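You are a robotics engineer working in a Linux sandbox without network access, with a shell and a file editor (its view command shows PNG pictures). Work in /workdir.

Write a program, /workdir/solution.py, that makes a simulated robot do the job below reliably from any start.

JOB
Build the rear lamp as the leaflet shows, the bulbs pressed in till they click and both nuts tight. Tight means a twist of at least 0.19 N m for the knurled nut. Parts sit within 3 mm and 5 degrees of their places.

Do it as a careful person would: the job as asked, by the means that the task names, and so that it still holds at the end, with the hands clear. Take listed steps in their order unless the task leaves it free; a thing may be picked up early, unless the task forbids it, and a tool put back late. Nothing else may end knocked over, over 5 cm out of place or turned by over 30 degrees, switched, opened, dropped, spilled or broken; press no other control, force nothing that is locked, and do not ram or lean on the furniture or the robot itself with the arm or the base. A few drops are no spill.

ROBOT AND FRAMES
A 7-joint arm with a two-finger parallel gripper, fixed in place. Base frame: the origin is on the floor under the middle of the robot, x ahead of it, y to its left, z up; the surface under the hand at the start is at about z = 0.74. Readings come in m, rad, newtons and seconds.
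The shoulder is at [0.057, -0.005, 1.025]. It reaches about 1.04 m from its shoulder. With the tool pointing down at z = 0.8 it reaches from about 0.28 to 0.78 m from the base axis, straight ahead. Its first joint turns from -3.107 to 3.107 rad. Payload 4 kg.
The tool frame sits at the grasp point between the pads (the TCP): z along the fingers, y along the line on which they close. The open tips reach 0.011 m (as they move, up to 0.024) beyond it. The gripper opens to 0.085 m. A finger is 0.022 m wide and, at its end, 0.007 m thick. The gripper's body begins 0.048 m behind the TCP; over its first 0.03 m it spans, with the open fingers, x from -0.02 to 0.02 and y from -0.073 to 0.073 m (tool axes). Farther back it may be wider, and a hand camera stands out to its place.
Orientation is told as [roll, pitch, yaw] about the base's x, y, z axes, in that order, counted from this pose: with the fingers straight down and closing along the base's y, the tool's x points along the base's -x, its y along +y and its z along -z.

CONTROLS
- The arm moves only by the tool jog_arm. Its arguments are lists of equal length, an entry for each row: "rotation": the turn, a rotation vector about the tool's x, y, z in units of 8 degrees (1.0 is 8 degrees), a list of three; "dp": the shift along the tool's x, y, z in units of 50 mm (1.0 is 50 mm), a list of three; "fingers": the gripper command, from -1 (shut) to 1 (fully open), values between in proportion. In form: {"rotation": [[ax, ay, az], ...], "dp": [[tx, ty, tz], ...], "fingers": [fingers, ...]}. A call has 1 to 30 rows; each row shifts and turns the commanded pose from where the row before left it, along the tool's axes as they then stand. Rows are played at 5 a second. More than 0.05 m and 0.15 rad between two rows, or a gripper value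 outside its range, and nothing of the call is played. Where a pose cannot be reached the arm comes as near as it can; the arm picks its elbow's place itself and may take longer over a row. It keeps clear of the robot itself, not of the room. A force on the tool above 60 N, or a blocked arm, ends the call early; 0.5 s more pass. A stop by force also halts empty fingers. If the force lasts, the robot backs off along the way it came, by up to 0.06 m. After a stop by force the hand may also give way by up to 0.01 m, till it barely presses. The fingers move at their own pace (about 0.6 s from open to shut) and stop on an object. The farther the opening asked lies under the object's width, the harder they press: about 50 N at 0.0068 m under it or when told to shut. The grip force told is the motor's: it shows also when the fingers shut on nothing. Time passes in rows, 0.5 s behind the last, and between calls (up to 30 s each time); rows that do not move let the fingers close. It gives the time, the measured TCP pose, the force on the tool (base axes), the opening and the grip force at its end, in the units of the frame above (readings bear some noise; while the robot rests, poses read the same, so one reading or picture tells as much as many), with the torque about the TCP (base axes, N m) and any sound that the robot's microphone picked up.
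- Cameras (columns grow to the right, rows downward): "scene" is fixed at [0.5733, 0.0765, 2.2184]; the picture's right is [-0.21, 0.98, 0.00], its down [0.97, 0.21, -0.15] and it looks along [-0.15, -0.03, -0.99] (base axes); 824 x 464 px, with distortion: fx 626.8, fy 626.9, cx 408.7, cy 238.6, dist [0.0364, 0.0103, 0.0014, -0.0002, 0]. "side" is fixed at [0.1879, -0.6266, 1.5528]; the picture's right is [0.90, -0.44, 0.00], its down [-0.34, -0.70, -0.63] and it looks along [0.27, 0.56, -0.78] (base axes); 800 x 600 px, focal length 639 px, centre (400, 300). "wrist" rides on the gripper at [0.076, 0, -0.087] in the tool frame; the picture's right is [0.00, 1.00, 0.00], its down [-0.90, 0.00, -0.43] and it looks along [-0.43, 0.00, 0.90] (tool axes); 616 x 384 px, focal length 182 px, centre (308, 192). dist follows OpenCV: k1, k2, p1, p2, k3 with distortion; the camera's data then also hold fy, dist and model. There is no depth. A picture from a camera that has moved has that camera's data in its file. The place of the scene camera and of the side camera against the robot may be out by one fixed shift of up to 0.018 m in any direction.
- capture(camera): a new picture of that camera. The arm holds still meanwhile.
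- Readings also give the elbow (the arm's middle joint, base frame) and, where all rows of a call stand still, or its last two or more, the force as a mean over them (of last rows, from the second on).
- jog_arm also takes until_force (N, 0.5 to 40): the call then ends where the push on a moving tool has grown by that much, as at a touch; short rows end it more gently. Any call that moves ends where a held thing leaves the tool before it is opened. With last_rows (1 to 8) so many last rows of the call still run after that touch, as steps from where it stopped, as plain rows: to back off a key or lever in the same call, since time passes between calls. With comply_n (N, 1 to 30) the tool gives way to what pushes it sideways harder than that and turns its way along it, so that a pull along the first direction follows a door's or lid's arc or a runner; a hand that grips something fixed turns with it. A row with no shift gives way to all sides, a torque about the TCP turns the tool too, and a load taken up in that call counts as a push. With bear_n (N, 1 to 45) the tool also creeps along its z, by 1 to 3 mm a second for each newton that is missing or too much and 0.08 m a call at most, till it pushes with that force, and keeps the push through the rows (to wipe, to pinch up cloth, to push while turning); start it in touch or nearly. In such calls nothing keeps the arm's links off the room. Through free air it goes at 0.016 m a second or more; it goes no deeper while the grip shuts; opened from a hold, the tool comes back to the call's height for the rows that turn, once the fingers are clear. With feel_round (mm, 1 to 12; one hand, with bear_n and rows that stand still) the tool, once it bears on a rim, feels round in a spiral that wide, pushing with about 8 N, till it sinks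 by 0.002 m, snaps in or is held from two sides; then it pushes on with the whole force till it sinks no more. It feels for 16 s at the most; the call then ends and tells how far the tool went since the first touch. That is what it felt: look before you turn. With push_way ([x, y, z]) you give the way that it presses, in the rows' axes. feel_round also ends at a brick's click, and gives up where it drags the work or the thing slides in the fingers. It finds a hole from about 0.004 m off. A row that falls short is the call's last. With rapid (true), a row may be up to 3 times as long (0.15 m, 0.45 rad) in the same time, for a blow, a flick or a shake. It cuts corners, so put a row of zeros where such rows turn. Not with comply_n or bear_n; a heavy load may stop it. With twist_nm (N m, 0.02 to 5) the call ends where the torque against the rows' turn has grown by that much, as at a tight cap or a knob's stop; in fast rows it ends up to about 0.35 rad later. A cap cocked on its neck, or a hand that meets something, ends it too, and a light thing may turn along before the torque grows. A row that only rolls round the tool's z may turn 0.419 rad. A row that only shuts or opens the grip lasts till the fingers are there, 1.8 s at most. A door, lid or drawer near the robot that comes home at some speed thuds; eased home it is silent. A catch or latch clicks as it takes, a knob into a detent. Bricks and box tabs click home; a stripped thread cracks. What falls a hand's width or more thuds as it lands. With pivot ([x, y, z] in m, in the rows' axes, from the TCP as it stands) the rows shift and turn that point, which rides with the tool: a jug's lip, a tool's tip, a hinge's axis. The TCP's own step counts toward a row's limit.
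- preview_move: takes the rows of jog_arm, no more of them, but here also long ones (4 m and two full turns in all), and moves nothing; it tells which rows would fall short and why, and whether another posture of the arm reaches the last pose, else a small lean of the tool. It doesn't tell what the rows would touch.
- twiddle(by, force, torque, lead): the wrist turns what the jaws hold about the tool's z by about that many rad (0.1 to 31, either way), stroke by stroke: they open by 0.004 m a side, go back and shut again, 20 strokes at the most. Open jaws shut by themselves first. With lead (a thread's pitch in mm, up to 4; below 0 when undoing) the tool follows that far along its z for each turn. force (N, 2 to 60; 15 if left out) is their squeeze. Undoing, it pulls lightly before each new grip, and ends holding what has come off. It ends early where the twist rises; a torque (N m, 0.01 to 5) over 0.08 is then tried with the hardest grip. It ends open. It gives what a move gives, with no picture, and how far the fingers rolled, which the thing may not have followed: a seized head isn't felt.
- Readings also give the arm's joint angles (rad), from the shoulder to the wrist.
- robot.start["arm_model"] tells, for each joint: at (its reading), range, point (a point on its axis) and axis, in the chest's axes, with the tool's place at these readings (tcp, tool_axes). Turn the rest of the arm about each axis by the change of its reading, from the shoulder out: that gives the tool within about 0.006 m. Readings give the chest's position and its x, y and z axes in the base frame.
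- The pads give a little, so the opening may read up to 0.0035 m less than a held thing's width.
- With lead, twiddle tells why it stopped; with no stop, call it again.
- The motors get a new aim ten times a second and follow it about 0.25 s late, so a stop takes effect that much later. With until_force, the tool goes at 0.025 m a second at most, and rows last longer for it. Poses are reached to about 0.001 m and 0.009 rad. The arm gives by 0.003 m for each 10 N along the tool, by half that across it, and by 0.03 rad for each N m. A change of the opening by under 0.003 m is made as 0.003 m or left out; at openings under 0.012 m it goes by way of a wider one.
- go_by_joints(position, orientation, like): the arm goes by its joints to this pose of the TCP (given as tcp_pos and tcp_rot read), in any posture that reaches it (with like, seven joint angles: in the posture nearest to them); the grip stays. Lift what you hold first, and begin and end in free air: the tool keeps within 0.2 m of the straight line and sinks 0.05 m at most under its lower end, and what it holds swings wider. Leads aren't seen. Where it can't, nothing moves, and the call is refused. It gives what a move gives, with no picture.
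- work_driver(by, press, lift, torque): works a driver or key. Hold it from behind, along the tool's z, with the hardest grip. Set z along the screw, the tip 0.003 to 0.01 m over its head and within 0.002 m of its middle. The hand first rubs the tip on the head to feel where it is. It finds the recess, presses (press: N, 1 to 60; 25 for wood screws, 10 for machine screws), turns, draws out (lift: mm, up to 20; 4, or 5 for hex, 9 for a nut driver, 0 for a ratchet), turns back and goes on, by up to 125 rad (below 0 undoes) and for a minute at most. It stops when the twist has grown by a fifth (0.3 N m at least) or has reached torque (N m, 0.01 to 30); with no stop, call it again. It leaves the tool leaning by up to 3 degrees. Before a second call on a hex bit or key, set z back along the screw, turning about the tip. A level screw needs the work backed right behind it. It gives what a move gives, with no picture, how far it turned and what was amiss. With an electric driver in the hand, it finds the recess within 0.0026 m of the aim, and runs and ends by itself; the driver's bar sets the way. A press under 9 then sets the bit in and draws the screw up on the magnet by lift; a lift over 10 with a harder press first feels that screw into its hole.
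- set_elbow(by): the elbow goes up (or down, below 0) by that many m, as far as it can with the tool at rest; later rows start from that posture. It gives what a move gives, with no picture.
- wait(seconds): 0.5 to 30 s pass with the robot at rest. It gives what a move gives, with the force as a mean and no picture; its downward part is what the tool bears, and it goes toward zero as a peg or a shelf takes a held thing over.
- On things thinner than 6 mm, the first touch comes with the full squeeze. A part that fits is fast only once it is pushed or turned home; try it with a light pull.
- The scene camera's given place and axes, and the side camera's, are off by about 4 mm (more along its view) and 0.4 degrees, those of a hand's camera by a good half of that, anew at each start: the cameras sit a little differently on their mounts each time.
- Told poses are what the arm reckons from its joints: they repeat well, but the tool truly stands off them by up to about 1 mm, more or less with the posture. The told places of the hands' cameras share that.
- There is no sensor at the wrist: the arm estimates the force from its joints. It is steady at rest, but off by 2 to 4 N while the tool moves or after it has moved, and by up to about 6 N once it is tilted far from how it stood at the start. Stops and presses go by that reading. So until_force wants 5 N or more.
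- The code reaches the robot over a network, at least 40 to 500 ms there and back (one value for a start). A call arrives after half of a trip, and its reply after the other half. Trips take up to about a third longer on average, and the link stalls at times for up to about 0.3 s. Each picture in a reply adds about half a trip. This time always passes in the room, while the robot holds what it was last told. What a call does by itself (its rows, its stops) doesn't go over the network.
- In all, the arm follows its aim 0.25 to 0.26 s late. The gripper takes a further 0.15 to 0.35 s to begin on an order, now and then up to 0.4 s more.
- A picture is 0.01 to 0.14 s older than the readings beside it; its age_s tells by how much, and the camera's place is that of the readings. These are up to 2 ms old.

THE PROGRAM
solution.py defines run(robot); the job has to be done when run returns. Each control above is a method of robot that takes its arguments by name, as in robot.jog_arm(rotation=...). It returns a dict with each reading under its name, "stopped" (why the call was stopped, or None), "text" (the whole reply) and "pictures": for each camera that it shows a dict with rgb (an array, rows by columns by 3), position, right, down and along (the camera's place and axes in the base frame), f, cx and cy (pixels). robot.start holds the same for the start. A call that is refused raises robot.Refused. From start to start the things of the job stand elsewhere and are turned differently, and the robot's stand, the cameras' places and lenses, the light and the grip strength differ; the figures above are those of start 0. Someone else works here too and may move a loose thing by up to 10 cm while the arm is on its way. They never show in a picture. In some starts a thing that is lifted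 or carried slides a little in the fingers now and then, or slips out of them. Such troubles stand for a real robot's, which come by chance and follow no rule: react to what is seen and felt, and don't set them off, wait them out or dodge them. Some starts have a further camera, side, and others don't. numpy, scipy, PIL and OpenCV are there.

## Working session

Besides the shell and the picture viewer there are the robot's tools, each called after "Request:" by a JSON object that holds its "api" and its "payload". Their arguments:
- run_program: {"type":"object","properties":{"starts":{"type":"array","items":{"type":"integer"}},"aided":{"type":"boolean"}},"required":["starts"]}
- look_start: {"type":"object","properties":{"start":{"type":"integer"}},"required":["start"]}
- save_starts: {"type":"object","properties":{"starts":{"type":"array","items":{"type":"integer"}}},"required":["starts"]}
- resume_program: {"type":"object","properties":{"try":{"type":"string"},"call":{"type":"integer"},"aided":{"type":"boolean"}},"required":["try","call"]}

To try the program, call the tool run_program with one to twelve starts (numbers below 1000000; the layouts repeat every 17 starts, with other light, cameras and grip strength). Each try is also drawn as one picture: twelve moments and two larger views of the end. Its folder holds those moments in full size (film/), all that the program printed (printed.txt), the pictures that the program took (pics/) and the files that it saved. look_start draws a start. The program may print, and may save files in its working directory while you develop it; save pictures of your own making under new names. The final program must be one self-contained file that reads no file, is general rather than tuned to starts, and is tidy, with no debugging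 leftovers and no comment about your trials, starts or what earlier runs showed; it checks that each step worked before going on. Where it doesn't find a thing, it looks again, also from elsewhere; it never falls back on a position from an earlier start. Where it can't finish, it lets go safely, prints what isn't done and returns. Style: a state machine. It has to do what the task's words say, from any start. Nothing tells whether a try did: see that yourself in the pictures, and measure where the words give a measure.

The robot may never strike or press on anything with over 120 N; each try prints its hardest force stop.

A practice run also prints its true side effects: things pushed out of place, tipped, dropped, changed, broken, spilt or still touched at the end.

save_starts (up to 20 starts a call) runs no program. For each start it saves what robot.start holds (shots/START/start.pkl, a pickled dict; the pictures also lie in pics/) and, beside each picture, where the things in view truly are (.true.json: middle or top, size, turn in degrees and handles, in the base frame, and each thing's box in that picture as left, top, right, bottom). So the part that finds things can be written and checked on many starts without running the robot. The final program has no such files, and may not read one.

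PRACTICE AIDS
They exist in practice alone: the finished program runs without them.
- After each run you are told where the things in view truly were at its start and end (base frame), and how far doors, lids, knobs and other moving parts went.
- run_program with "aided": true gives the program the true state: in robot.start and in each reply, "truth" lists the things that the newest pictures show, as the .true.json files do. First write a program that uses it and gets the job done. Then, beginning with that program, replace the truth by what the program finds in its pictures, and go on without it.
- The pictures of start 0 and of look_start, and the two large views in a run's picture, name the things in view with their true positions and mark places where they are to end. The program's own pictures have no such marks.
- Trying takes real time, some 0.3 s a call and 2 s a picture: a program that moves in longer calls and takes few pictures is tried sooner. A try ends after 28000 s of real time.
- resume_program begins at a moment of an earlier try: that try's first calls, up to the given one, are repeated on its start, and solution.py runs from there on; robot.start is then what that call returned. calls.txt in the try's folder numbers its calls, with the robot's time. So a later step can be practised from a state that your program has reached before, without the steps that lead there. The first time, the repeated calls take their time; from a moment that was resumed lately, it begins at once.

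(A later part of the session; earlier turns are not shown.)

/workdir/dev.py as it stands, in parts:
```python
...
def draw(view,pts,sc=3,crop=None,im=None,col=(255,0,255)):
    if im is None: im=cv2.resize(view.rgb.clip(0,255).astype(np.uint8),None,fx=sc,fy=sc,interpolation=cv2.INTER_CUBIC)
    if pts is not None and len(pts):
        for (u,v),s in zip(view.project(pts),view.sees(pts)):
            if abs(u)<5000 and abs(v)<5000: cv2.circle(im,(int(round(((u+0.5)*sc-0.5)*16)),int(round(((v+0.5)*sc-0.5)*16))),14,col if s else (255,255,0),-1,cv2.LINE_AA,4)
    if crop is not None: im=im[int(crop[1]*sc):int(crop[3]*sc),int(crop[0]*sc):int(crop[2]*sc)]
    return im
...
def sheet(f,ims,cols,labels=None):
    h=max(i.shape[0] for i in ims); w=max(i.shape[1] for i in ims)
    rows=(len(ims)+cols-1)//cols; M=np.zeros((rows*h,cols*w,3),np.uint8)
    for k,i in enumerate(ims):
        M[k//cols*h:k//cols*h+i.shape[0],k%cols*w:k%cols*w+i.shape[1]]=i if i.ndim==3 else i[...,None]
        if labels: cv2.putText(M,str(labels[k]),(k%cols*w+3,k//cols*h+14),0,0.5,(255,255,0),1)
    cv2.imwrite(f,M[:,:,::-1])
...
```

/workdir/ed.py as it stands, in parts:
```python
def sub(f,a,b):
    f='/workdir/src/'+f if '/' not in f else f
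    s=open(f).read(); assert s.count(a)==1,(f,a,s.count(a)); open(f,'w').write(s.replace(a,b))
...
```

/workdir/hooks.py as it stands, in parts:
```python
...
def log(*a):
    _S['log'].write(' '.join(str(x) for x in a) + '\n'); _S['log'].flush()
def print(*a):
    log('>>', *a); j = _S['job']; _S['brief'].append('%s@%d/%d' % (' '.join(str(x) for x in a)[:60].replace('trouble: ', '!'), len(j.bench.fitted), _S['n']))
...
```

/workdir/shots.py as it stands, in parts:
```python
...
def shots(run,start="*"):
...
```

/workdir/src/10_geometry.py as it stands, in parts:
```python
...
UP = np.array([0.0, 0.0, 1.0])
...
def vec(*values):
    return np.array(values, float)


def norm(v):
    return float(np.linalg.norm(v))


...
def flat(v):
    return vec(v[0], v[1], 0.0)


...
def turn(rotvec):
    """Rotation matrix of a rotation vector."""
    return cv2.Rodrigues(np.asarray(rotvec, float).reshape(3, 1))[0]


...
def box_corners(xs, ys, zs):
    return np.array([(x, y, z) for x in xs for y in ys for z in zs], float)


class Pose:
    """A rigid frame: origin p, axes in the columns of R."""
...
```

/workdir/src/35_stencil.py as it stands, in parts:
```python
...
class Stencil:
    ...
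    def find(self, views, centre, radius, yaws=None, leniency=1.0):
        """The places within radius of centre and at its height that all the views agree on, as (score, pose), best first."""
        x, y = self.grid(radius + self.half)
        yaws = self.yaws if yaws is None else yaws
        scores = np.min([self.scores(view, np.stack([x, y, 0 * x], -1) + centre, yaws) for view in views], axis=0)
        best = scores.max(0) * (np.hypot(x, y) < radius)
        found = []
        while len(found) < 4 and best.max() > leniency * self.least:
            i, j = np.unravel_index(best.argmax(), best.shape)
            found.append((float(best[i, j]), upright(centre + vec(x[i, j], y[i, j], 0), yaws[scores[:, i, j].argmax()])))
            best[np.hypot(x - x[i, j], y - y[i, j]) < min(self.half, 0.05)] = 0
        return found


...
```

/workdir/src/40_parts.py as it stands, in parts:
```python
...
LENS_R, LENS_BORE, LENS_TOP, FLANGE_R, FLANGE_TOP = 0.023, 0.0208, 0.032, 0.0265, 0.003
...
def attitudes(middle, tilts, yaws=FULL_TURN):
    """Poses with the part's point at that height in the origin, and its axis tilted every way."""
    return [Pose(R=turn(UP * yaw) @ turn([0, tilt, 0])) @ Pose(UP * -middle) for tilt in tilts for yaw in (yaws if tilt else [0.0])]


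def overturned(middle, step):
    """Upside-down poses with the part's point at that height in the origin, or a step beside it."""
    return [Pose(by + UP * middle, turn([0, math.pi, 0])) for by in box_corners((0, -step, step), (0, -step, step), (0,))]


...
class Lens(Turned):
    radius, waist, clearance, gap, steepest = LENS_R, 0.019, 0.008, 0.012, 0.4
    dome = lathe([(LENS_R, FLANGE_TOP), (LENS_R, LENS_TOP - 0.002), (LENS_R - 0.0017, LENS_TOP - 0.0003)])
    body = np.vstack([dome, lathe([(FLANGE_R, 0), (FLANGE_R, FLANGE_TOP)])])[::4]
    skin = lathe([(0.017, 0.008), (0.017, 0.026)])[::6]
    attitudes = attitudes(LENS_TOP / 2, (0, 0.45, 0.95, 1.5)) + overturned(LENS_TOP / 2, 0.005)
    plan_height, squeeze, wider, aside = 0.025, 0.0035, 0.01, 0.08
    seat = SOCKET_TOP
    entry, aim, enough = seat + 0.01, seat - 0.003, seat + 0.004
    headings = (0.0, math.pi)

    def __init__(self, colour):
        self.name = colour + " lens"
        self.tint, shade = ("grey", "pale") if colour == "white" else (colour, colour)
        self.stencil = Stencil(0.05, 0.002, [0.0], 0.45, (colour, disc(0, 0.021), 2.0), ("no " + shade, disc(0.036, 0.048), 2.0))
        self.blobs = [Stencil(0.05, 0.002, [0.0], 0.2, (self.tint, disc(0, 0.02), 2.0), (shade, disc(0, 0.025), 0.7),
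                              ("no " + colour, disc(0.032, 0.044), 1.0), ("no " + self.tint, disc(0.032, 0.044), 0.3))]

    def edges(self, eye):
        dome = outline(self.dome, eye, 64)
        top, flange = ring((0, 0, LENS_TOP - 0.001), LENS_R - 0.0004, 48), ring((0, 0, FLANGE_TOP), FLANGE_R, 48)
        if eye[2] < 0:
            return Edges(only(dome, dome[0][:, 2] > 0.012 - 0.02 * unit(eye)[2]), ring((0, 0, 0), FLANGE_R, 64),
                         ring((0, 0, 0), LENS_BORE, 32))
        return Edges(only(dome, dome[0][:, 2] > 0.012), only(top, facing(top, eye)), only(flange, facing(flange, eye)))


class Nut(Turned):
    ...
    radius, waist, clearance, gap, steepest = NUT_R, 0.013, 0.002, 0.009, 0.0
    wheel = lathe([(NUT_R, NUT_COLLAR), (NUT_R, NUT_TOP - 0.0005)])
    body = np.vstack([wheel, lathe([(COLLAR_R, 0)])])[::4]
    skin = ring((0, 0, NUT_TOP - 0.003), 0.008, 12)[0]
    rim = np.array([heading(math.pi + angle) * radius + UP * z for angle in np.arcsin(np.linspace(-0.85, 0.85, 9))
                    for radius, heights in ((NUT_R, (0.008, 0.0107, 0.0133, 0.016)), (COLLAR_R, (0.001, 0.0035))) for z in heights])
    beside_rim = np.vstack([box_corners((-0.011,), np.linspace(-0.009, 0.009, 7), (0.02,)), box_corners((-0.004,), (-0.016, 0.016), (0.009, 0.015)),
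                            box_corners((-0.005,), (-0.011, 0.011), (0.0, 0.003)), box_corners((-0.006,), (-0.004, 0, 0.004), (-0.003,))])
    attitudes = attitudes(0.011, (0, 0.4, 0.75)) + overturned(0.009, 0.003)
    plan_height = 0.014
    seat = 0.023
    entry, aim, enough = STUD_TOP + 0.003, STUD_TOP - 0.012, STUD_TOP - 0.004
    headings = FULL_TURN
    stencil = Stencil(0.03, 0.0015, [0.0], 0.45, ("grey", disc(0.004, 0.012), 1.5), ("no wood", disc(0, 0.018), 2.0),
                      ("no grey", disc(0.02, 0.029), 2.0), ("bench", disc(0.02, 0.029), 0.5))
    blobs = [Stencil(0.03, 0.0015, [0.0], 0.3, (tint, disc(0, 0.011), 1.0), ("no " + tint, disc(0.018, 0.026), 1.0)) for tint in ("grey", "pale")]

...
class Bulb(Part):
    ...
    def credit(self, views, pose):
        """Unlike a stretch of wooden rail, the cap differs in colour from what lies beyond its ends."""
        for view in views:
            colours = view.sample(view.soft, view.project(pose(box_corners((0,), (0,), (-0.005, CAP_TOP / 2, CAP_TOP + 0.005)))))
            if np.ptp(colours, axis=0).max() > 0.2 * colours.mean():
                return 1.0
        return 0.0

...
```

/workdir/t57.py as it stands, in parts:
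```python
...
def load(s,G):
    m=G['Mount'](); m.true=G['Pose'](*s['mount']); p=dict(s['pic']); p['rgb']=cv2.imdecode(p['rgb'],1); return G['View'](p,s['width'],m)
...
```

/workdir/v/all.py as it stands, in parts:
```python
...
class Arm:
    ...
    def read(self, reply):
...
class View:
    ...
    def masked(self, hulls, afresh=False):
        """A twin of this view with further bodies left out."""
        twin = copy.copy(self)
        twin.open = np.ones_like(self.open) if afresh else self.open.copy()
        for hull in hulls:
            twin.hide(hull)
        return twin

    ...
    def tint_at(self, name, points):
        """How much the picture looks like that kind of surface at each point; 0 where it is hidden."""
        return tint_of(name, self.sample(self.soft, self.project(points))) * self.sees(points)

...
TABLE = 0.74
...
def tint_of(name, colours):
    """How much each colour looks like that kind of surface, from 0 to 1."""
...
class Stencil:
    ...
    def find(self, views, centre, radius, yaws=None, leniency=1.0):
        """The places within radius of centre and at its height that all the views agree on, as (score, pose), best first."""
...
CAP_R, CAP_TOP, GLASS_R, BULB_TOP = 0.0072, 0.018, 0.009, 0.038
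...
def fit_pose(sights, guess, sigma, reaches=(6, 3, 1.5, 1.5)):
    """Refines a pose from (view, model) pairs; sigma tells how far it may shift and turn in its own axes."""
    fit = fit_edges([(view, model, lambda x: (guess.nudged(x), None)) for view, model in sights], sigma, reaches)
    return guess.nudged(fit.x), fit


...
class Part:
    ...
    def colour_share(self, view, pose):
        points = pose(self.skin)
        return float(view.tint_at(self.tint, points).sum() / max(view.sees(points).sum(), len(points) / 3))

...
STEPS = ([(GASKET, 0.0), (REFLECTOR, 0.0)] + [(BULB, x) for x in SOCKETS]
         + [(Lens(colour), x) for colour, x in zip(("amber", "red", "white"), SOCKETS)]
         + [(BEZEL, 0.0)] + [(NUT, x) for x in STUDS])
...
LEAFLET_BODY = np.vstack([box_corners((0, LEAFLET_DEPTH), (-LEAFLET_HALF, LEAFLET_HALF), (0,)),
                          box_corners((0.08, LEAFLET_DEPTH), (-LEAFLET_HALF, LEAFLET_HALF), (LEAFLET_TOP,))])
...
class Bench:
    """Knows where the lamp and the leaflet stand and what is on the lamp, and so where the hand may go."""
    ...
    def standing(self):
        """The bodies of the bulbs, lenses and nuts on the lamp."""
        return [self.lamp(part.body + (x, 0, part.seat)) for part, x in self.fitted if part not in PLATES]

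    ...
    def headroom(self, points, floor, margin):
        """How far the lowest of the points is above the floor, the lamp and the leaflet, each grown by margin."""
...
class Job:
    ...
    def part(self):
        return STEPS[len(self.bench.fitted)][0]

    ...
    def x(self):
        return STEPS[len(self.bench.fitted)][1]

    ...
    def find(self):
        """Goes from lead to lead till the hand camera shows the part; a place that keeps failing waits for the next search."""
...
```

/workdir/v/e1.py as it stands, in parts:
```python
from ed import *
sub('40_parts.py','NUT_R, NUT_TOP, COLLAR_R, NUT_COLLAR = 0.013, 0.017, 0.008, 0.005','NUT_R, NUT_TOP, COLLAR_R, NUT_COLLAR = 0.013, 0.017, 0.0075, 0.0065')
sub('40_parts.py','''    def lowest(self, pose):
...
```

```bash
cd /workdir && cat hooks.py drops.py drops2.py t58.py t59.py ed.py; nproc
```

```text
# ==== practice hooks (never part of the final file)
import pickle, time, traceback, builtins, io, base64, zlib
np.set_printoptions(precision=4, suppress=True, linewidth=220)
_S = {'shots': [], 'job': None, 'state': '', 'truth': None, 'n': 0, 'snaps': {}, 'log': None, 'brief': []}
def log(*a):
    _S['log'].write(' '.join(str(x) for x in a) + '\n'); _S['log'].flush()
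def print(*a):
    log('>>', *a); j = _S['job']; _S['brief'].append('%s@%d/%d' % (' '.join(str(x) for x in a)[:60].replace('trouble: ', '!'), len(j.bench.fitted), _S['n']))
def _true(part):
    return [t for t in (_S['truth'] or []) if part.name in t['name']]
def _parts(): return list({id(p): p for p, _ in STEPS}.values())
def _plain(o):
    if isinstance(o, Part): return ('@part', o.name)
    if isinstance(o, (Pose, Mount, Bench, Grasp)): return ('@obj', type(o).__name__, {k: _plain(v) for k, v in o.__dict__.items()})
    if isinstance(o, (View, _Spy, Job, Hand, Arm, Kinematics)): return ('@skip',)
    if isinstance(o, np.ndarray): return o
    if callable(o): return ('@state', getattr(o, '__name__', ''))
    if isinstance(o, (list, tuple)): return type(o)(_plain(x) for x in o)
    if isinstance(o, dict): return {k: _plain(v) for k, v in o.items() if k not in ('pictures',)}
    return o
def _fancy(o, job):
    if isinstance(o, tuple) and o and isinstance(o[0], str) and o[0][:1] == '@':
        if o[0] == '@part': return next(p for p in _parts() if p.name == o[1])
        if o[0] == '@state': return getattr(job, o[1], None)
        if o[0] == '@skip': return None
        C = globals()[o[1]]; x = C() if C is not Grasp else object.__new__(C); x.__dict__.update({k: _fancy(v, job) for k, v in o[2].items()}); return x
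    if isinstance(o, (list, tuple)): return type(o)(_fancy(x, job) for x in o)
    if isinstance(o, dict): return {k: _fancy(v, job) for k, v in o.items()}
    return o
class _Spy:
    def __init__(self, robot, start): self._r = robot; self.start = start; self.Refused = robot.Refused
    def __getattr__(self, name):
        f = getattr(self._r, name)
        def call(**kw):
            r = f(**kw); _S['n'] += 1
            if r.get('truth') is not None and (name == 'capture' and kw['camera'] == 'wrist'): _S['truth'] = r['truth']
            if name == 'capture':
                j = _S['job']; p = dict(r['pictures'][kw['camera']]); m = j.hand.mount
                p['rgb'] = cv2.imencode('.png', p['rgb'])[1]
                _S['shots'].append(dict(tag='%s %s' % (_S['state'], kw['camera']), pic=p, width=j.arm.width, mount=(m.true.p, m.true.R), cam=kw['camera'], call=_S['n'], truth=r.get('truth'), step=len(j.bench.fitted), shift=j.hand.fixed.get(kw['camera']),
                    joints=j.arm.joints, lamp=j.bench.lamp and (j.bench.lamp.p, j.bench.lamp.R), leaflet=j.bench.leaflet and (j.bench.leaflet.p, j.bench.leaflet.R), held=j.hand.held and (j.hand.held.p, j.hand.held.R), pose=j.pose and (j.pose.p, j.pose.R)))
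            elif r.get('stopped') or r.get('heard') or name == 'twiddle' or _S['state'] in VERBOSE:
                st = r.get('stopped') or ''
                log('      #%d %s t=%.0f p=%s F=%s T=%s w=%.4f/%.0f stop=%r heard=%r %s' % (_S['n'], name, r['clock'], r['tcp_pos'], r['wrist_force'], r['torque'], r['width'], r['gripper_force'], 'touch' if 'as was asked' in st else st[:200], r.get('heard'), r.get('fingers rolled', '')))
                if 'left the tool' in st: _S['brief'].append('SLIP(%s)' % _S['state'])
            return r
        return call
VERBOSE = ('draw_near',)
def _wrap_state(name):
    f = getattr(Job, name)
    def g(self):
        _S['state'] = name; a = self.arm
        _S['snaps'][_S['n']] = (name, [_plain(o.__dict__) for o in (self, self.hand, self.arm)])
        log('[%s] step %d call %d shot %d t=%.0f p=%s q=%s' % (name, len(self.bench.fitted), _S['n'], len(_S['shots']), a.reply['clock'], a.pose.p.round(3), a.joints.round(1)))
        t0 = time.process_time(); r = f(self)
        if name == 'survey' or name == 'calibrate':
            m = self.hand.mount
            log('    lamp', self.bench.lamp.p, round(self.bench.lamp.yaw, 4), 'leaflet', self.bench.leaflet.p, round(self.bench.leaflet.yaw, 2), 'mount', ((m.true.p - m.told.p) * 1000).round(1), (turn_of(m.true.R @ m.told.R.T) * 1000).round(1))
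        if name == 'find' and self.pose: log('    found', self.part.name, self.pose(self.part.body.mean(0)), 'tilt %.2f' % math.acos(min(1, self.pose.R[2, 2])), [(t['centre'], t['tilt']) for t in _true(self.part)], 'cpu %.1f' % (time.process_time() - t0))
        if name == 'plan':
            g_ = self.part.grasps(self.pose)[self.choice]
            log('    grasp', self.choice, 'cost %.2f risk %.2f ease %.2f pitch %.2f w %.3f/%.3f' % (g_.cost, self.bench.risk(g_.tool, g_.opening, g_.width, [self.view]), self.kin.ease(g_.tool), g_.tool.tilt, g_.width, g_.opening), 'rest', self.resting_place and self.resting_place.p, 'plates', len(self.bench.plates), 'cpu %.1f' % (time.process_time() - t0))
        if name == 'bring' and self.hand.carries: log('    lined up', ((self.bench.lamp.inv() @ a.pose @ self.hand.held)([(0, 0, 0), (self.part.lever, 0, 0)]).ravel() * 1000).round(1))
        if name == 'gauge':
            _S['state'] = 'peek'; self.hand.look(); log('    gauge %.1f' % (self.nut_height * 1000), 'true', [((self.bench.lamp.inv()(t['centre']) * 1000 - vec(self.x * 1000, 0, 31.5)).round(1).tolist(), t['tilt']) for t in _true(NUT)])
        if name == 'check':
            log('    seen', self.pose and (self.bench.lamp.inv()(self.pose.p) * 1000 - vec(self.x, 0, self.part.seat) * 1000).round(1), self.pose and round(self.pose.tilt, 3), r.__name__)
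            if _S['truth']: log('    true', [(self.bench.lamp.inv()(t['centre']) * 1000).round(1).tolist() + [t['tilt']] for t in _true(self.part)])
        return r
    g.__name__ = name; setattr(Job, name, g)
for _n in 'survey calibrate find plan take draw_near lay_down bring insert press gauge run_down check tighten recover give_up withdraw report'.split():
    _wrap_state(_n)
_fp, _cal, _fh, _height, _letgo, _fallen, _go, _play = fit_pose, calibrate, fit_held, Job.height, Hand.let_go, Bench.locate_fallen, Hand.go, Arm.play
def fit_pose(sights, guess, sigma, reaches=(6, 3, 1.5, 1.5)):
    P, f = _fp(sights, guess, sigma, reaches)
    if _S['state'] not in ('find', 'plan'): log('      fit', np.round(f.x * 1000, 1), 'share %.2f n %d' % (f.share, f.count))
    return P, f
def fit_held(view, part, holds):
    h, slid = _fh(view, part, holds); held = holds[0]
    c = vec(0, 0, (part.body[:, 2].max() + part.body[:, 2].min()) / 2)
    T = _true(part); tt = min(T, key=lambda t: norm(vec(*t['centre']) - view.tool.p)) if T else None
    log('      held', (held(c) * 1000).round(1), 'now', h and ((h(c) - held(c)) * 1000).round(1), h and round(math.degrees((view.tool @ h).tilt), 1), 'SLID' if slid else '',
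        'TRUE', tt and ((view.tool.inv()(tt['centre']) - held(c)) * 1000).round(1), tt and tt['tilt'])
    if slid or not h: _S['brief'].append('%s@%d' % ('slid' if slid else 'unseen', len(_S['job'].bench.fitted)))
    return h, slid
def height(self):
    h = _height(self); log('      height %.1f (enough %.1f)' % (h * 1000, self.part.enough * 1000)); return h
Job.height = height
def let_go(self, gap=0.006):
    _letgo(self, gap)
    if _S['state'] == 'tighten' and _S['truth']:
        self.look(); log('    nuts', [((self.bench.lamp.inv()(t['centre']) * 1000).round(1).tolist(), t.get('yaw'), t['tilt']) for t in _true(NUT)])
Hand.let_go = let_go
def locate_fallen(self, views, part, near, radius=0.13):
    t0 = time.process_time(); p = _fallen(self, views, part, near, radius)
    log('      fallen near', near, '->', p and p(part.body.mean(0)), p and p.R[:, 2], [(t['centre'], t['tilt']) for t in _true(part)], 'cpu %.1f' % (time.process_time() - t0)); return p
Bench.locate_fallen = locate_fallen
DROPS = {}
def go(self, goal):
    step = len(self.bench.fitted)
    _S['drop'] = DROPS.pop(step) if _S['state'] == 'bring' and self.carries and step in DROPS else None
    return _go(self, goal)
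def play(self, path, **options):
    t = _S.pop('drop', None)
    if t is not None:
        k = max(1, int(len(path) * t)); _play(self, path[:k]); log('    INJECTED DROP at', self.pose.p, _S['job'].bench.lamp.inv()(self.pose.p)); _S['brief'].append('DROP')
        self.robot.jog_arm(rotation=[[0, 0, 0]] * 3, dp=[[0, 0, 0]] * 3, fingers=[min(1.0, 2 * (self.width + 0.012) / OPEN - 1)] * 3)
        self.load_width = None; raise Slip('the part left the fingers')
    return _play(self, path, **options)
Hand.go, Arm.play = go, play
def calibrate(views, mount, housing):
    r = _cal(views, mount, housing); log('      cal', np.round(r[2].x * 1000, 1), 'share %.2f n %d' % (r[2].share, r[2].count)); return r
def run(robot):
    _S['log'] = open('log.txt', 'w'); start = dict(robot.start); snap = None
    if 'SNAPSHOT' in globals():
        first, _S['n'], snap = pickle.loads(zlib.decompress(base64.b64decode(SNAPSHOT))); start = {**first, **{k: v for k, v in start.items() if k not in ('pictures', 'arm_model')}}
    else: first = {**start, 'pictures': dict.fromkeys(start['pictures'])}
    job = _S['job'] = Job(_Spy(robot, start))
    if 'PLAN_DROPS' in globals(): DROPS.update(PLAN_DROPS(np.random.default_rng(zlib.crc32(repr(first['joint angles']).encode() + bytes(np.asarray(robot.start['pictures']['scene']['rgb'][::50, ::50]).ravel()) if not snap else b'')))); log('drops', DROPS)
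    try:
        if snap:
            for o, d in zip((job, job.hand, job.arm), snap[1]):
                o.__dict__.update({k: _fancy(v, job) for k, v in d.items() if not (isinstance(v, tuple) and v == ('@skip',)) and k != 'survey_views'})
            job.bench = job.hand.bench
            state = getattr(job, snap[0])
            if 'RESUME' in globals(): state = RESUME(job) or state
            job.run(state)
        else: job.run(job.survey)
    except BaseException: log(traceback.format_exc()); builtins.print(traceback.format_exc()[-600:])
    finally:
        pickle.dump(_S['shots'], open('shots.pkl', 'wb')); pickle.dump((first, _S['snaps']), open('snaps.pkl', 'wb')); builtins.print('; '.join(_S['brief'])[-700:])

def PLAN_DROPS(rng):
    steps = rng.choice(11, 4, replace=False)
    return {int(s): float(rng.choice([0.02, rng.uniform(0.05, 0.3), rng.uniform(0.1, 0.7)])) for s in steps}

def PLAN_DROPS(rng):
    steps = [rng.choice(9), 9 + rng.choice(2)]
    return {int(s): float(rng.choice([0.02, rng.uniform(0.05, 0.3), rng.uniform(0.05, 0.3)])) for s in steps}
from t57 import *
import re
ims=[];L=[]
for arg in sys.argv[1:]:
    run,st,i=arg.split('.'); i=int(i); d='runs/%03d_start%s'%(int(run),st)
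    S=pickle.load(open(d+'/shots.pkl','rb')); a,b=S[i],S[i+1]; part=STEPS[a['step']][0]
    nears=[vec(*map(float,m.split())) for m in re.findall(r'fallen near \[(.*?)\]',open(d+'/log.txt').read())]
    c=vec(*a['pic']['position']); near=min(nears,key=lambda n:norm(flat(n-c)))
    p=answer(globals(),a,b,near); V=[load(s,globals()) for s in (a,b)]
    print(arg,part.name,p and p.p,p and p.R[:,2],near,[(t['centre'],t['tilt']) for t in a['truth'] if part.name in t['name']])
    at=p.p if p else near
    ims+=[draw(v,p and model(v,part,p),2.5,around(v,at,40)) for v in V]; L+=[arg,part.name]
sheet('v/a.png',ims,6,L)
from t54 import *
import t57,re
def marks(V,p):
    out=[]
    for v in V:
        ang=np.linspace(-0.9,0.9,40)
        # the part of the rim that faces the camera
        eye=p.inv()(v.camera.p); a0=bearing(eye)
        P=np.array([[heading(a0+a)*NUT_R+UP*z for a in ang] for z in (0.009,0.0115,0.014)])
        L=v.sample(v.rgb,v.project(p(P)),cv2.INTER_CUBIC).mean(-1).mean(0)
        hp=L-cv2.GaussianBlur(L[None],(0,0),3)[0]
        around=ring(p(UP*NUT_TOP/2),0.025,36)[0]
        out.append((round(float(hp.std()),1),round(float(L.mean())),round(float(v.tint_at('grey',around).mean()),2),round(float(v.tint_at('pale',around).mean()),2)))
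    return out
for e,V,t,c,b in cases(every=1000):
    if t['tilt']!=90: continue
    G=[Pose(c)@a for a in attitudes(0.0085,(math.pi/2,),np.radians(np.arange(0,360,10)))]
    p=nut_on_rim(V,G); print(e['start'],e['i'],p and marks(V,p))
for arg in '31.89.164 31.89.166 31.91.163 31.91.171 31.91.137'.split():
    run,st,i=arg.split('.'); i=int(i); d='runs/%03d_start%s'%(int(run),st)
    S=pickle.load(open(d+'/shots.pkl','rb')); a,b=S[i],S[i+1]
    nears=[vec(*map(float,m.split())) for m in re.findall(r'fallen near \[(.*?)\]',open(d+'/log.txt').read())]
    c=vec(*a['pic']['position']); near=min(nears,key=lambda n:norm(flat(n-c)))
    p=t57.answer(globals(),a,b,near); print('FALSE',arg,marks([t57.load(s,globals()) for s in (a,b)],p))
def sub(f,a,b):
    f='/workdir/src/'+f if '/' not in f else f
    s=open(f).read(); assert s.count(a)==1,(f,a,s.count(a)); open(f,'w').write(s.replace(a,b))
def cut(f,a,b,new):
    f='/workdir/src/'+f if '/' not in f else f
    s=open(f).read(); i=s.index(a); j=s.index(b,i+1) if b else len(s); open(f,'w').write(s[:i]+new+s[j:])
2
```

```bash
cd /workdir && cp -r src v/src_032pre && python3 - <<'E'
from ed import *
sub('40_parts.py','''def overturned(middle, step):
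    """Upside-down poses with the part's point at that height in the origin, or a step beside it."""
    return [Pose(by + UP * middle, turn([0, math.pi, 0])) for by in box_corners((0, -step, step), (0, -step, step), (0,))]
''','''def on_end(middle, step):
    """Upright and upside-down poses with the part's point at that height in the origin, or a step beside it."""
    return [Pose(by, turn([0, tilt, 0])) @ Pose(UP * -middle)
            for tilt in (0.0, math.pi) for by in box_corners((0, -step, step), (0, -step, step), (0,))]
''')
sub('40_parts.py','for tilt in tilts for yaw in (yaws if tilt else [0.0])]','for tilt in tilts for yaw in yaws]')
sub('40_parts.py','attitudes(LENS_TOP / 2, (0, 0.45, 0.95, 1.5)) + overturned(LENS_TOP / 2, 0.005)','attitudes(LENS_TOP / 2, (0.45, 0.95, 1.5)) + on_end(LENS_TOP / 2, 0.005)')
sub('40_parts.py','attitudes(0.011, (0, 0.4, 0.75)) + overturned(0.009, 0.003)','attitudes(0.011, (0.4, 0.75)) + on_end(0.01, 0.003)')
E
cat shots.py | head -30; time python3 t57.py 029 l
```

```text
import sys
from dev import *
def shots(run,start="*"):
    out=[]
    for s in pickle.load(open(glob.glob(f'/workdir/runs/{int(run):03d}_start{start}/shots.pkl')[0],'rb')):
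        m=Mount()
        if isinstance(s,tuple):
            m.true=Pose(s[3],s[4]); v=View(s[1],s[2],m); v.tag=s[0]
        else:
            m.true=Pose(*s['mount']); p=dict(s['pic']); p['rgb']=cv2.imdecode(p['rgb'],1); s['pic']=p
            v=View(p,s['width'],m) if s['cam']=='wrist' else View(p); v.tag=s['tag']; v.s=s
            for k in('lamp','leaflet','held','pose'): setattr(v,k,s[k] and Pose(*s[k]))
            v.step=s['step']; v.truth=s['truth']; v.part=STEPS[min(v.step,10)][0]
        out.append(v)
    return out
def model(v,part,P): return P(part.edges(P.inv()(v.camera.p)).points)
class FakeRobot:
    class Refused(Exception): pass
def fake_job(start,v):
    R=FakeRobot(); R.start=pickle.load(open(f'/workdir/shots/{start}/start.pkl','rb')); j=Job(R)
    j.bench.lamp=v.lamp; j.bench.leaflet=v.leaflet; j.bench.fitted=STEPS[:v.step]; j.view=v; return j
if __name__=='__main__':
    V=shots(*sys.argv[1].split("."))
    if len(sys.argv)>2:
        idx=eval(sys.argv[2]); crop=eval(sys.argv[3]); sc=float(sys.argv[4]); cols=int(sys.argv[5])
        sheet('v/a.png',[draw(V[i],None,sc,crop) for i in idx],cols,[f'{i} {V[i].tag}' for i in idx])
    else: print([(i,v.tag) for i,v in enumerate(V)])
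029_start69 93 red lens [(180, 0.12)] | old None | new None
029_start80 38 bulb [(85, 0.05)] | old WRONG 20mm 91/85 | new WRONG 20mm 91/85
029_start80 97 bulb [(0, 0.08)] | old None | new None
029_start80 99 bulb [(0, 0.13)] | old None | new None
029_start80 107 bulb [(85, 0.04)] | old ok 0mm 97/85 | new WRONG 19mm 88/85
029_start80 145 red lens [(180, 0.09)] | old WRONG 6mm 19/180 | new ok 1mm 178/180
029_start84 92 amber lens [(0, 0.02)] | old ok 2mm 2/0 | new None
029_start80 166 red lens [(180, 0.08)] | old WRONG 4mm 13/180 | new ok 1mm 179/180
029_start80 232 white lens [] | old None | new ok 2mm 1/0
('amber lens', True, 'ok', 'None') 1
('amber lens', True, 'ok', 'ok') 2
('bezel', True, 'ok', 'ok') 4
('bulb', False, 'None', 'None') 3
('bulb', True, 'None', 'None') 2
('bulb', True, 'WRONG', 'WRONG') 1
('bulb', True, 'ok', 'WRONG') 1
('bulb', True, 'ok', 'ok') 18
('red lens', False, 'None', 'None') 17
('red lens', True, 'None', 'None') 1
('red lens', True, 'WRONG', 'ok') 2
('red lens', True, 'ok', 'ok') 10
('reflector', True, 'ok', 'ok') 2
('white lens', False, 'None', 'None') 1
('white lens', False, 'None', 'ok') 1
('white lens', True, 'ok', 'ok') 9
real	3m29.399s
user	6m27.329s
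sys	0m1.579s
```

```bash
cd /workdir && python3 t58.py 29.80.38 29.80.107 29.84.92 29.69.93 29.80.232
```

```text
29.80.38 bulb [ 0.6425 -0.3588  0.7511] [-0.2755 -0.9608 -0.0306] [ 0.6116 -0.3994  0.7718] [([0.655, -0.245, 0.749], 85), ([0.642, -0.358, 0.749], 85), ([0.367, -0.189, 0.749], 85)]
29.80.107 bulb [ 0.611  -0.2402  0.7509] [-0.1369 -0.9904  0.0178] [ 0.6111 -0.1994  0.7718] [([0.49, 0.062, 0.791], 0), ([0.611, -0.24, 0.749], 85), ([0.49, 0.0, 0.791], 0)]
29.84.92 amber lens None None [0.3945 0.325  0.7717] [([0.401, 0.302, 0.756], 0)]
29.69.93 red lens None None [0.556  0.3307 0.8638] [([0.658, 0.397, 0.756], 180)]
29.80.232 white lens [ 0.3623 -0.0282  0.7406] [ 0.0178 -0.0134  0.9998] [ 0.4909 -0.0997  0.7718] [([0.361, -0.028, 0.756], 0)]
```

View /workdir/v/a.png

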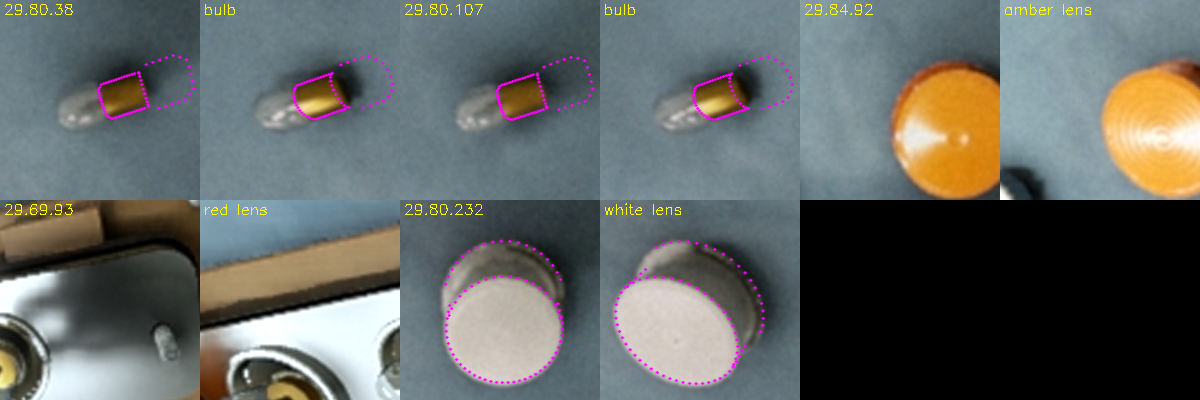

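```bash
cd /workdir && cat > t60.py <<'E'
# bulbs: colour of the glass end against the other end, on all finds
from shots import *
import t57,re
def one(d):
    S=pickle.load(open(d+'/shots.pkl','rb')); out=[]
    for i,a in enumerate(S):
        if a['tag']!='take wrist' or a['step'] not in(2,3,4) or not a['truth']: continue
        if S[i-1]['tag']=='take wrist': continue
        P=Pose(*a['pose']); c=P((0,0,0.019))
        T=[t for t in a['truth'] if 'bulb' in t['name'] and norm(c-t['centre'])<0.03]
        if not T: continue
        e=min(norm(c-t['centre']) for t in T)
        k=max(j for j in range(i) if S[j]['tag']=='find wrist')
        row=[]
        for j in (k-1,k):
            if S[j]['tag']!='find wrist': continue
            v=t57.load(S[j],globals())
            g=box_corners((-0.003,0,0.003),(-0.003,0,0.003),(0.024,0.028,0.032)); m=g*(1,1,-1)+(0,0,CAP_TOP)
            row.append([round(float(v.tint_at(n,P(x)).mean()),2) for n in('bench','grey') for x in(g,m)])
        out.append((d[5:],k,round(e*1000),row))
    return out
if __name__=='__main__':
    from multiprocessing import Pool
    R=sum(Pool(2).map(one,sorted(glob.glob('runs/02[89]_*')+glob.glob('runs/031_*')),1),[])
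    print(len(R))
    for r in R:
        d=np.mean([x[1]-x[0] for x in r[3]]); g=np.mean([x[2]-x[3] for x in r[3]])
        if r[2]>4 or d<0.5 or g<0.5: print(r,round(d,2),round(g,2))
E
time python3 t60.py; grep -n "step [234] " runs/029_start80/log.txt | head -50
```

```text
210
('028_start60', 41, 1, [[0.0, 0.48, 1.0, 0.53]]) 0.48 0.47
('028_start60', 63, 18, [[0.0, 1.0, 1.0, 0.0]]) 1.0 1.0
('028_start61', 60, 1, [[0.0, 0.0, 1.0, 0.28], [0.0, 0.0, 0.79, 0.21]]) 0.0 0.65
('029_start71', 67, 1, [[0.0, 0.0, 1.0, 0.0], [0.02, 0.0, 0.98, 0.18]]) -0.01 0.9
('029_start74', 91, 2, [[0.0, 0.38, 1.0, 0.26], [0.0, 0.28, 1.0, 0.46]]) 0.33 0.64
('031_start91', 65, 1, [[0.0, 0.41, 1.0, 0.18], [0.0, 0.43, 1.0, 0.25]]) 0.42 0.78
('031_start95', 84, 2, [[0.0, 0.0, 1.0, 0.3], [0.01, 0.0, 0.82, 0.2]]) -0.0 0.66
('031_start95', 90, 2, [[0.0, 0.0, 1.0, 1.0], [0.02, 0.0, 0.98, 1.0]]) -0.01 -0.01
55:[find] step 2 call 106 shot 30 t=183 p=[0.491 0.032 0.854] q=[ 0.2  0.5  0.2  1.8 -0.2  0.8  1.6]
57:[plan] step 2 call 115 shot 34 t=195 p=[ 0.666 -0.401  0.842] q=[-0.3  1.   0.6  1.1 -0.7  0.9  0.6]
59:[take] step 2 call 117 shot 36 t=195 p=[ 0.666 -0.401  0.842] q=[-0.3  1.   0.6  1.1 -0.7  0.9  0.6]
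62:[lay_down] step 2 call 130 shot 38 t=212 p=[ 0.738 -0.327  0.797] q=[-0.3  1.1  0.5  1.1 -0.8  0.8  0.7]
64:[find] step 2 call 134 shot 38 t=219 p=[ 0.637 -0.357  0.827] q=[-0.4  0.9  0.5  1.4 -0.8  0.7  0.9]
66:[plan] step 2 call 141 shot 40 t=227 p=[ 0.54  -0.423  0.863] q=[-0.5  1.   0.7  1.  -0.6  1.3  0.4]
68:[take] step 2 call 143 shot 42 t=227 p=[ 0.54  -0.423  0.863] q=[-0.5  1.   0.7  1.  -0.6  1.3  0.4]
71:[lay_down] step 2 call 156 shot 44 t=246 p=[ 0.646 -0.353  0.797] q=[-0.3  1.2  0.9  0.7 -0.8  1.4 -1.1]
73:[find] step 2 call 160 shot 44 t=254 p=[ 0.64  -0.325  0.826] q=[-0.2  1.1  0.8  0.9 -0.7  1.4 -0.6]
75:[plan] step 2 call 167 shot 46 t=262 p=[ 0.549 -0.396  0.863] q=[-0.4  1.   0.7  1.  -0.6  1.3  0.5]
77:[take] step 2 call 167 shot 46 t=262 p=[ 0.549 -0.396  0.863] q=[-0.4  1.   0.7  1.  -0.6  1.3  0.5]
80:[bring] step 2 call 179 shot 48 t=280 p=[ 0.641 -0.31   0.798] q=[ 0.4  1.4  1.3  1.4 -0.7  0.7 -1. ]
83:[recover] step 2 call 181 shot 48 t=282 p=[ 0.623 -0.167  0.83 ] q=[ 0.4  1.1  1.1  1.2 -0.6  1.2 -0.7]
85:[press] step 2 call 184 shot 48 t=291 p=[ 0.622 -0.168  0.828] q=[ 0.4  1.1  1.1  1.2 -0.6  1.2 -0.7]
87:[recover] step 2 call 186 shot 48 t=299 p=[0.49 0.06 0.83] q=[ 0.5  0.6  0.6  1.9 -0.5  0.8  0.5]
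88:[find] step 2 call 187 shot 48 t=300 p=[0.49  0.061 0.88 ] q=[ 0.6  0.5  0.7  1.8 -0.4  0.9  0.4]
90:[plan] step 2 call 201 shot 52 t=316 p=[ 0.55  -0.3    0.864] q=[-0.2  0.9  0.7  1.3 -0.6  1.2  0.6]
92:[take] step 2 call 203 shot 54 t=316 p=[ 0.55  -0.3    0.864] q=[-0.2  0.9  0.7  1.3 -0.6  1.2  0.6]
95:[lay_down] step 2 call 213 shot 56 t=330 p=[ 0.659 -0.246  0.797] q=[-0.1  1.1  0.7  1.  -0.6  1.2  0.4]
97:[find] step 2 call 217 shot 56 t=339 p=[ 0.613 -0.205  0.826] q=[-0.2  0.9  0.3  1.3 -0.3  1.   1.8]
99:[plan] step 2 call 224 shot 58 t=349 p=[ 0.518 -0.288  0.864] q=[-0.2  0.8  0.8  1.4 -0.6  1.1  0.6]
101:[take] step 2 call 224 shot 58 t=349 p=[ 0.518 -0.288  0.864] q=[-0.2  0.8  0.8  1.4 -0.6  1.1  0.6]
104:[bring] step 2 call 234 shot 60 t=366 p=[ 0.62  -0.189  0.798] q=[ 0.5  1.5  1.4  1.1 -0.6  1.3 -1.5]
109:[insert] step 2 call 245 shot 62 t=381 p=[0.502 0.049 0.832] q=[ 0.2  1.   0.7  1.4 -0.9  1.7 -0.2]
113:[press] step 2 call 249 shot 62 t=388 p=[0.502 0.05  0.88 ] q=[ 0.2  1.   0.8  1.3 -0.8  1.8 -0.2]
116:[find] step 3 call 259 shot 62 t=404 p=[0.49  0.064 0.876] q=[ 0.7  0.6  0.8  1.8 -0.5  0.9  0.5]
118:[plan] step 3 call 268 shot 66 t=414 p=[ 0.34  -0.274  0.849] q=[-0.1  0.6  0.9  2.  -0.6  0.8  0.9]
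120:[take] step 3 call 270 shot 68 t=414 p=[ 0.34  -0.274  0.849] q=[-0.1  0.6  0.9  2.  -0.6  0.8  0.9]
123:[lay_down] step 3 call 280 shot 70 t=429 p=[ 0.368 -0.188  0.799] q=[-0.   0.9  0.9  1.7 -0.6  1.2  0.6]
125:[find] step 3 call 284 shot 70 t=439 p=[ 0.401 -0.239  0.828] q=[ 0.1  0.7  0.7  2.  -0.   0.6  1.5]
127:[plan] step 3 call 291 shot 72 t=450 p=[ 0.313 -0.269  0.863] q=[-0.1  0.5  1.   2.1 -0.6  0.8  0.9]
129:[take] step 3 call 291 shot 72 t=450 p=[ 0.313 -0.269  0.863] q=[-0.1  0.5  1.   2.1 -0.6  0.8  0.9]
132:[bring] step 3 call 304 shot 74 t=470 p=[ 0.392 -0.258  0.797] q=[-1.   0.9  0.2  1.7 -0.8  1.3  2.7]
137:[insert] step 3 call 312 shot 76 t=481 p=[0.502 0.013 0.831] q=[ 0.6  1.   0.6  1.3 -0.1  1.5  0.8]
141:[press] step 3 call 316 shot 76 t=488 p=[0.501 0.013 0.88 ] q=[ 0.6  1.   0.7  1.3 -0.   1.5  0.8]
144:[find] step 4 call 327 shot 76 t=505 p=[0.49  0.    0.876] q=[ 0.5  0.6  0.7  1.8 -0.5  0.9  0.5]
146:[plan] step 4 call 342 shot 83 t=524 p=[ 0.492 -0.164  0.864] q=[ 0.2  0.7  0.8  1.7 -0.6  1.   0.7]
148:[take] step 4 call 344 shot 85 t=524 p=[ 0.492 -0.164  0.864] q=[ 0.2  0.7  0.8  1.7 -0.6  1.   0.7]
151:[lay_down] step 4 call 355 shot 87 t=539 p=[ 0.563 -0.094  0.797] q=[ 0.1  1.1  0.7  1.1 -0.5  1.5  0.4]
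153:[find] step 4 call 359 shot 87 t=547 p=[ 0.616 -0.124  0.828] q=[-0.1  1.2  0.7  0.8 -0.7  1.8 -0.1]
155:[plan] step 4 call 366 shot 89 t=555 p=[ 0.551 -0.183  0.864] q=[ 0.1  0.8  0.8  1.5 -0.6  1.1  0.6]
157:[take] step 4 call 366 shot 89 t=555 p=[ 0.551 -0.183  0.864] q=[ 0.1  0.8  0.8  1.5 -0.6  1.1  0.6]
160:[bring] step 4 call 379 shot 91 t=574 p=[ 0.6   -0.137  0.799] q=[-0.6  0.9  0.1  1.6 -1.1  1.   2.4]
163:[recover] step 4 call 381 shot 91 t=576 p=[ 0.586 -0.121  0.828] q=[-0.4  0.8  0.2  1.7 -0.9  0.9  2.1]
165:[press] step 4 call 384 shot 91 t=584 p=[ 0.585 -0.121  0.826] q=[-0.4  0.8  0.2  1.7 -0.9  0.9  2.1]
167:[recover] step 4 call 386 shot 91 t=592 p=[ 0.49  -0.062  0.829] q=[ 0.3  0.7  0.7  1.9 -0.6  0.8  0.6]
168:[find] step 4 call 387 shot 91 t=593 p=[ 0.49  -0.061  0.88 ] q=[ 0.4  0.6  0.8  1.8 -0.5  1.   0.5]
175:[plan] step 4 call 424 shot 103 t=647 p=[ 0.43  -0.289  0.863] q=[-0.1  0.7  0.8  1.7 -0.6  1.   0.7]
177:[take] step 4 call 426 shot 105 t=647 p=[ 0.43  -0.289  0.863] q=[-0.1  0.7  0.8  1.7 -0.6  1.   0.7]
180:[lay_down] step 4 call 439 shot 107 t=665 p=[ 0.548 -0.255  0.797] q=[-0.1  0.9  0.7  1.5 -0.6  1.   0.8]
real	0m8.490s
user	0m13.345s
sys	0m2.184s
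```

```bash
cd /workdir && cat > t61.py <<'E'
from t57 import *
import re
run,st,i=sys.argv[1].split('.'); i=int(i); d='runs/%03d_start%s'%(int(run),st)
S=pickle.load(open(d+'/shots.pkl','rb')); a,b=S[i],S[i+1]; part=STEPS[a['step']][0]
nears=[vec(*map(float,m.split())) for m in re.findall(r'fallen near \[(.*?)\]',open(d+'/log.txt').read())]
c=vec(*a['pic']['position']); near=min(nears,key=lambda n:norm(flat(n-c)))
B=Bench(); B.lamp=Pose(*a['lamp']); B.leaflet=Pose(*a['leaflet']); B.fitted=STEPS[:a['step']]
views=[load(s,globals()).masked(B.standing()+[B.leaflet(LEAFLET_BODY)]) for s in (a,b)]
print([(t['centre'],t['tilt']) for t in a['truth'] if part.name in t['name']])
spots=[]
for blob in part.blobs:
    found=[spot for height in np.arange(0.008,0.085,0.007) for spot in blob.find(views,flat(near)+UP*(TABLE+height),0.13)]
    for s,p in sorted(found,key=lambda s:-s[0])[:6]: print(round(s,2),p.p); spots.append(p)
sights=[(v,part.edges) for v in views]
rough=[fit_pose(sights,spot@att,part.tumble,(6,3,1.5)) for spot in spots for att in part.attitudes]
for pose,_ in sorted(rough,key=lambda e:e[1].count)[-8:]:
    p,f=fit_pose(sights,pose,part.tumble,(3,2,1.5,1.5))
    print(p(part.body.mean(0)).round(4),p.R[:,2].round(2),f.count,round(f.share,2),[round(part.colour_share(v,p),2) for v in views],round(B.headroom(p(part.body),TABLE,0),4))
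E
python3 t61.py 29.84.92
```

```text
[([0.401, 0.302, 0.756], 0)]
```

```bash
cd /workdir && cat >> t61.py <<'E'
for v in views:
    print([(round(s,2),p.p.round(3)) for h in (0.022,0.029,0.036) for s,p in part.blobs[0].find([v],flat(near)+UP*(TABLE+h),0.13,leniency=0.05)[:1]], v.gains)
ims=[draw(v,None,1.0) for v in views]+[(np.dstack([tint_of(part.tint,v.soft)*v.open]*3)*255).astype(np.uint8) for v in views]
sheet('v/a.png',ims,2,['a','b','c','d'])
E
python3 t61.py 29.84.92
```

```text
[([0.401, 0.302, 0.756], 0)]
[(0.63, array([0.402, 0.297, 0.762])), (0.59, array([0.402, 0.299, 0.769])), (0.55, array([0.402, 0.301, 0.776]))] [0.9942 1.0404 1.0907]
[(0.05, array([0.402, 0.303, 0.762])), (0.06, array([0.404, 0.301, 0.769])), (0.06, array([0.404, 0.299, 0.776]))] [0.9209 0.9707 1.0196]
```

View /workdir/v/a.png

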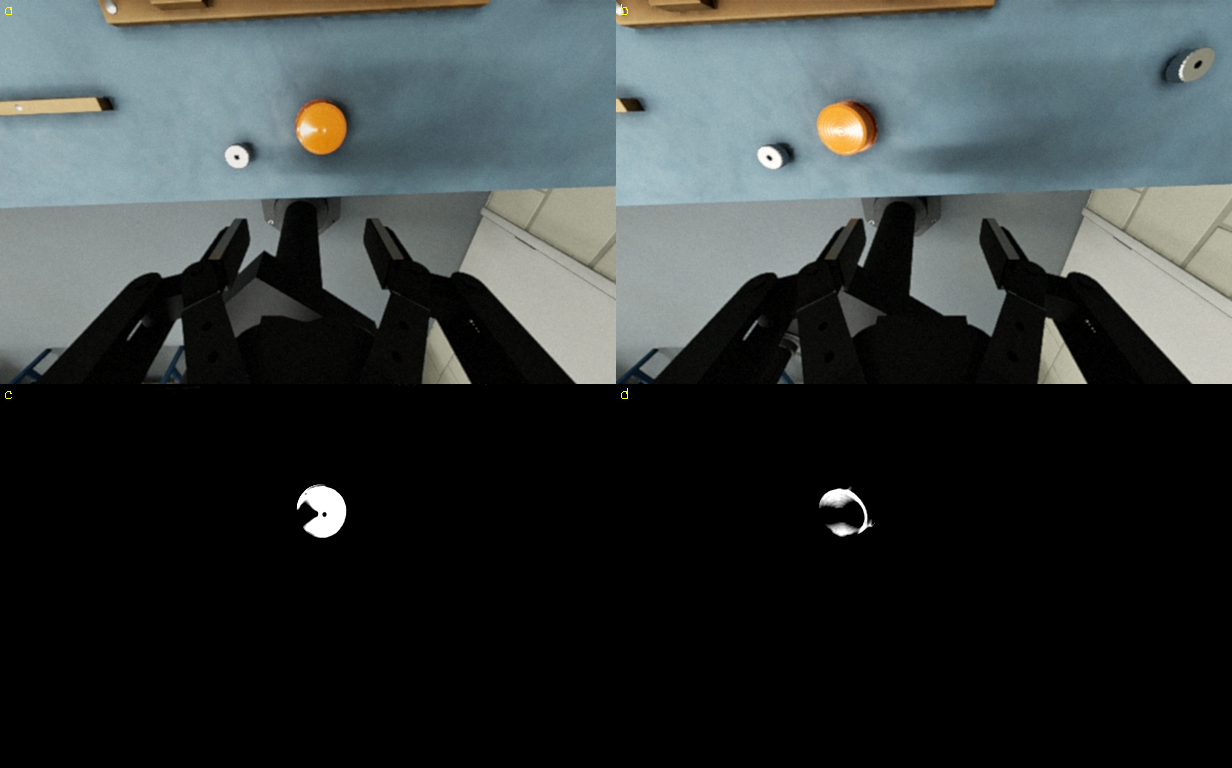

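```bash
cd /workdir && python3 - <<'E'
from ed import *
sub('35_stencil.py','''"""The places within radius of centre and at its height that all the views agree on, as (score, pose), best first."""''','''"""The places within radius of centre and at its height where the views show the thing, as (score, pose), best first."""''')
sub('35_stencil.py','''        scores = np.min([self.scores(view, np.stack([x, y, 0 * x], -1) + centre, yaws) for view in views], axis=0)
''','''        each = [self.scores(view, np.stack([x, y, 0 * x], -1) + centre, yaws) for view in views]
        scores = 0.65 * np.min(each, axis=0) + 0.35 * np.max(each, axis=0)
''')
sub('40_parts.py','''        """Unlike a stretch of wooden rail, the cap differs in colour from what lies beyond its ends."""
        for view in views:
''','''        """The glass hides the bench; unlike a stretch of wooden rail, the cap differs in colour from what lies beyond its ends."""
        if min(view.tint_at("bench", pose(self.skin + UP * CAP_TOP)).mean() for view in views) > 0.6:
            return 0.0
        for view in views:
''')
E
(time python3 t57.py 029) > v/t57_029.txt 2>&1; cat v/t57_029.txt
```

```text
029_start69 93 red lens [(180, 0.12)] | old None | new None
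029_start69 164 nut [(0, 0.08)] | old None | new ok 2mm 5/0
029_start80 38 bulb [(85, 0.05)] | old WRONG 20mm 91/85 | new ok 1mm 97/85
029_start80 97 bulb [(0, 0.08)] | old None | new None
029_start80 99 bulb [(0, 0.13)] | old None | new None
029_start80 107 bulb [(85, 0.04)] | old ok 0mm 97/85 | new WRONG 8mm 58/85
029_start80 145 red lens [(180, 0.09)] | old WRONG 6mm 19/180 | new ok 1mm 178/180
029_start80 166 red lens [(180, 0.08)] | old WRONG 4mm 13/180 | new ok 1mm 179/180
029_start80 232 white lens [] | old None | new ok 2mm 1/0
029_start84 129 nut [(0, 0.07)] | old None | new ok 2mm 4/0
('amber lens', True, 'ok', 'ok') 3
('bezel', True, 'ok', 'ok') 4
('bulb', False, 'None', 'None') 3
('bulb', True, 'None', 'None') 2
('bulb', True, 'WRONG', 'ok') 1
('bulb', True, 'ok', 'WRONG') 1
('bulb', True, 'ok', 'ok') 18
('gasket', True, 'ok', 'ok') 3
('nut', False, 'None', 'None') 29
('nut', False, 'ok', 'ok') 1
('nut', True, 'None', 'ok') 2
('nut', True, 'ok', 'ok') 19
('red lens', False, 'None', 'None') 17
('red lens', True, 'None', 'None') 1
('red lens', True, 'WRONG', 'ok') 2
('red lens', True, 'ok', 'ok') 10
('reflector', True, 'ok', 'ok') 2
('white lens', False, 'None', 'None') 1
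('white lens', False, 'None', 'ok') 1
('white lens', True, 'ok', 'ok') 9

real	7m26.233s
user	12m21.065s
sys	0m1.874s
```

```bash
cd /workdir && (time timeout 570 python3 t57.py 031) > v/t57_031.txt 2>&1; cat v/t57_031.txt
```

```text
031_start89 123 nut [(90, 0.01)] | old None | new ok 1mm 90/90
031_start91 118 nut [(0, 0.1)] | old None | new ok 1mm 7/0
031_start91 133 nut [] | old None | new ok 1mm 40/42
031_start91 139 nut [(42, 0.12)] | old None | new ok 1mm 40/42
031_start91 157 nut [(42, 0.08)] | old None | new ok 1mm 40/42
031_start95 59 bulb [(85, 0.12)] | old None | new None
031_start95 77 bulb [] | old FALSE [0.43 0.65 0.75] | new FALSE [0.43 0.65 0.75]
031_start95 78 bulb [] | old None | new FALSE [0.43 0.65 0.75]
031_start95 124 bezel [] | old FALSE [0.49 0.78 0.76] | new FALSE [0.49 0.78 0.76]
031_start95 137 nut [(0, 0.05)] | old WRONG 2mm 12/0 | new WRONG 3mm 12/0
031_start95 143 nut [] | old FALSE [0.44 0.18 0.75] | new FALSE [0.44 0.18 0.75]
031_start95 155 nut [] | old FALSE [0.32 0.23 0.75] | new FALSE [0.32 0.23 0.75]
031_start95 172 nut [] | old FALSE [ 0.98 -0.13  0.75] | new None
031_start95 173 nut [] | old FALSE [ 0.98 -0.13  0.75] | new None
031_start95 175 nut [] | old FALSE [ 0.97 -0.13  0.75] | new None
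('amber lens', True, 'ok', 'ok') 2
('bezel', False, 'FALSE', 'FALSE') 1
('bezel', True, 'ok', 'ok') 4
('bulb', False, 'FALSE', 'FALSE') 1
('bulb', False, 'None', 'FALSE') 1
('bulb', False, 'None', 'None') 3
('bulb', True, 'None', 'None') 1
('bulb', True, 'ok', 'ok') 11
('gasket', True, 'ok', 'ok') 3
('nut', False, 'FALSE', 'FALSE') 2
('nut', False, 'FALSE', 'None') 3
('nut', False, 'None', 'None') 33
('nut', False, 'None', 'ok') 1
('nut', True, 'None', 'ok') 4
('nut', True, 'WRONG', 'WRONG') 1
('nut', True, 'ok', 'ok') 14
('red lens', True, 'ok', 'ok') 2
('reflector', True, 'ok', 'ok') 3
('white lens', True, 'ok', 'ok') 2

real	5m30.859s
user	9m59.499s
sys	0m1.335s
```

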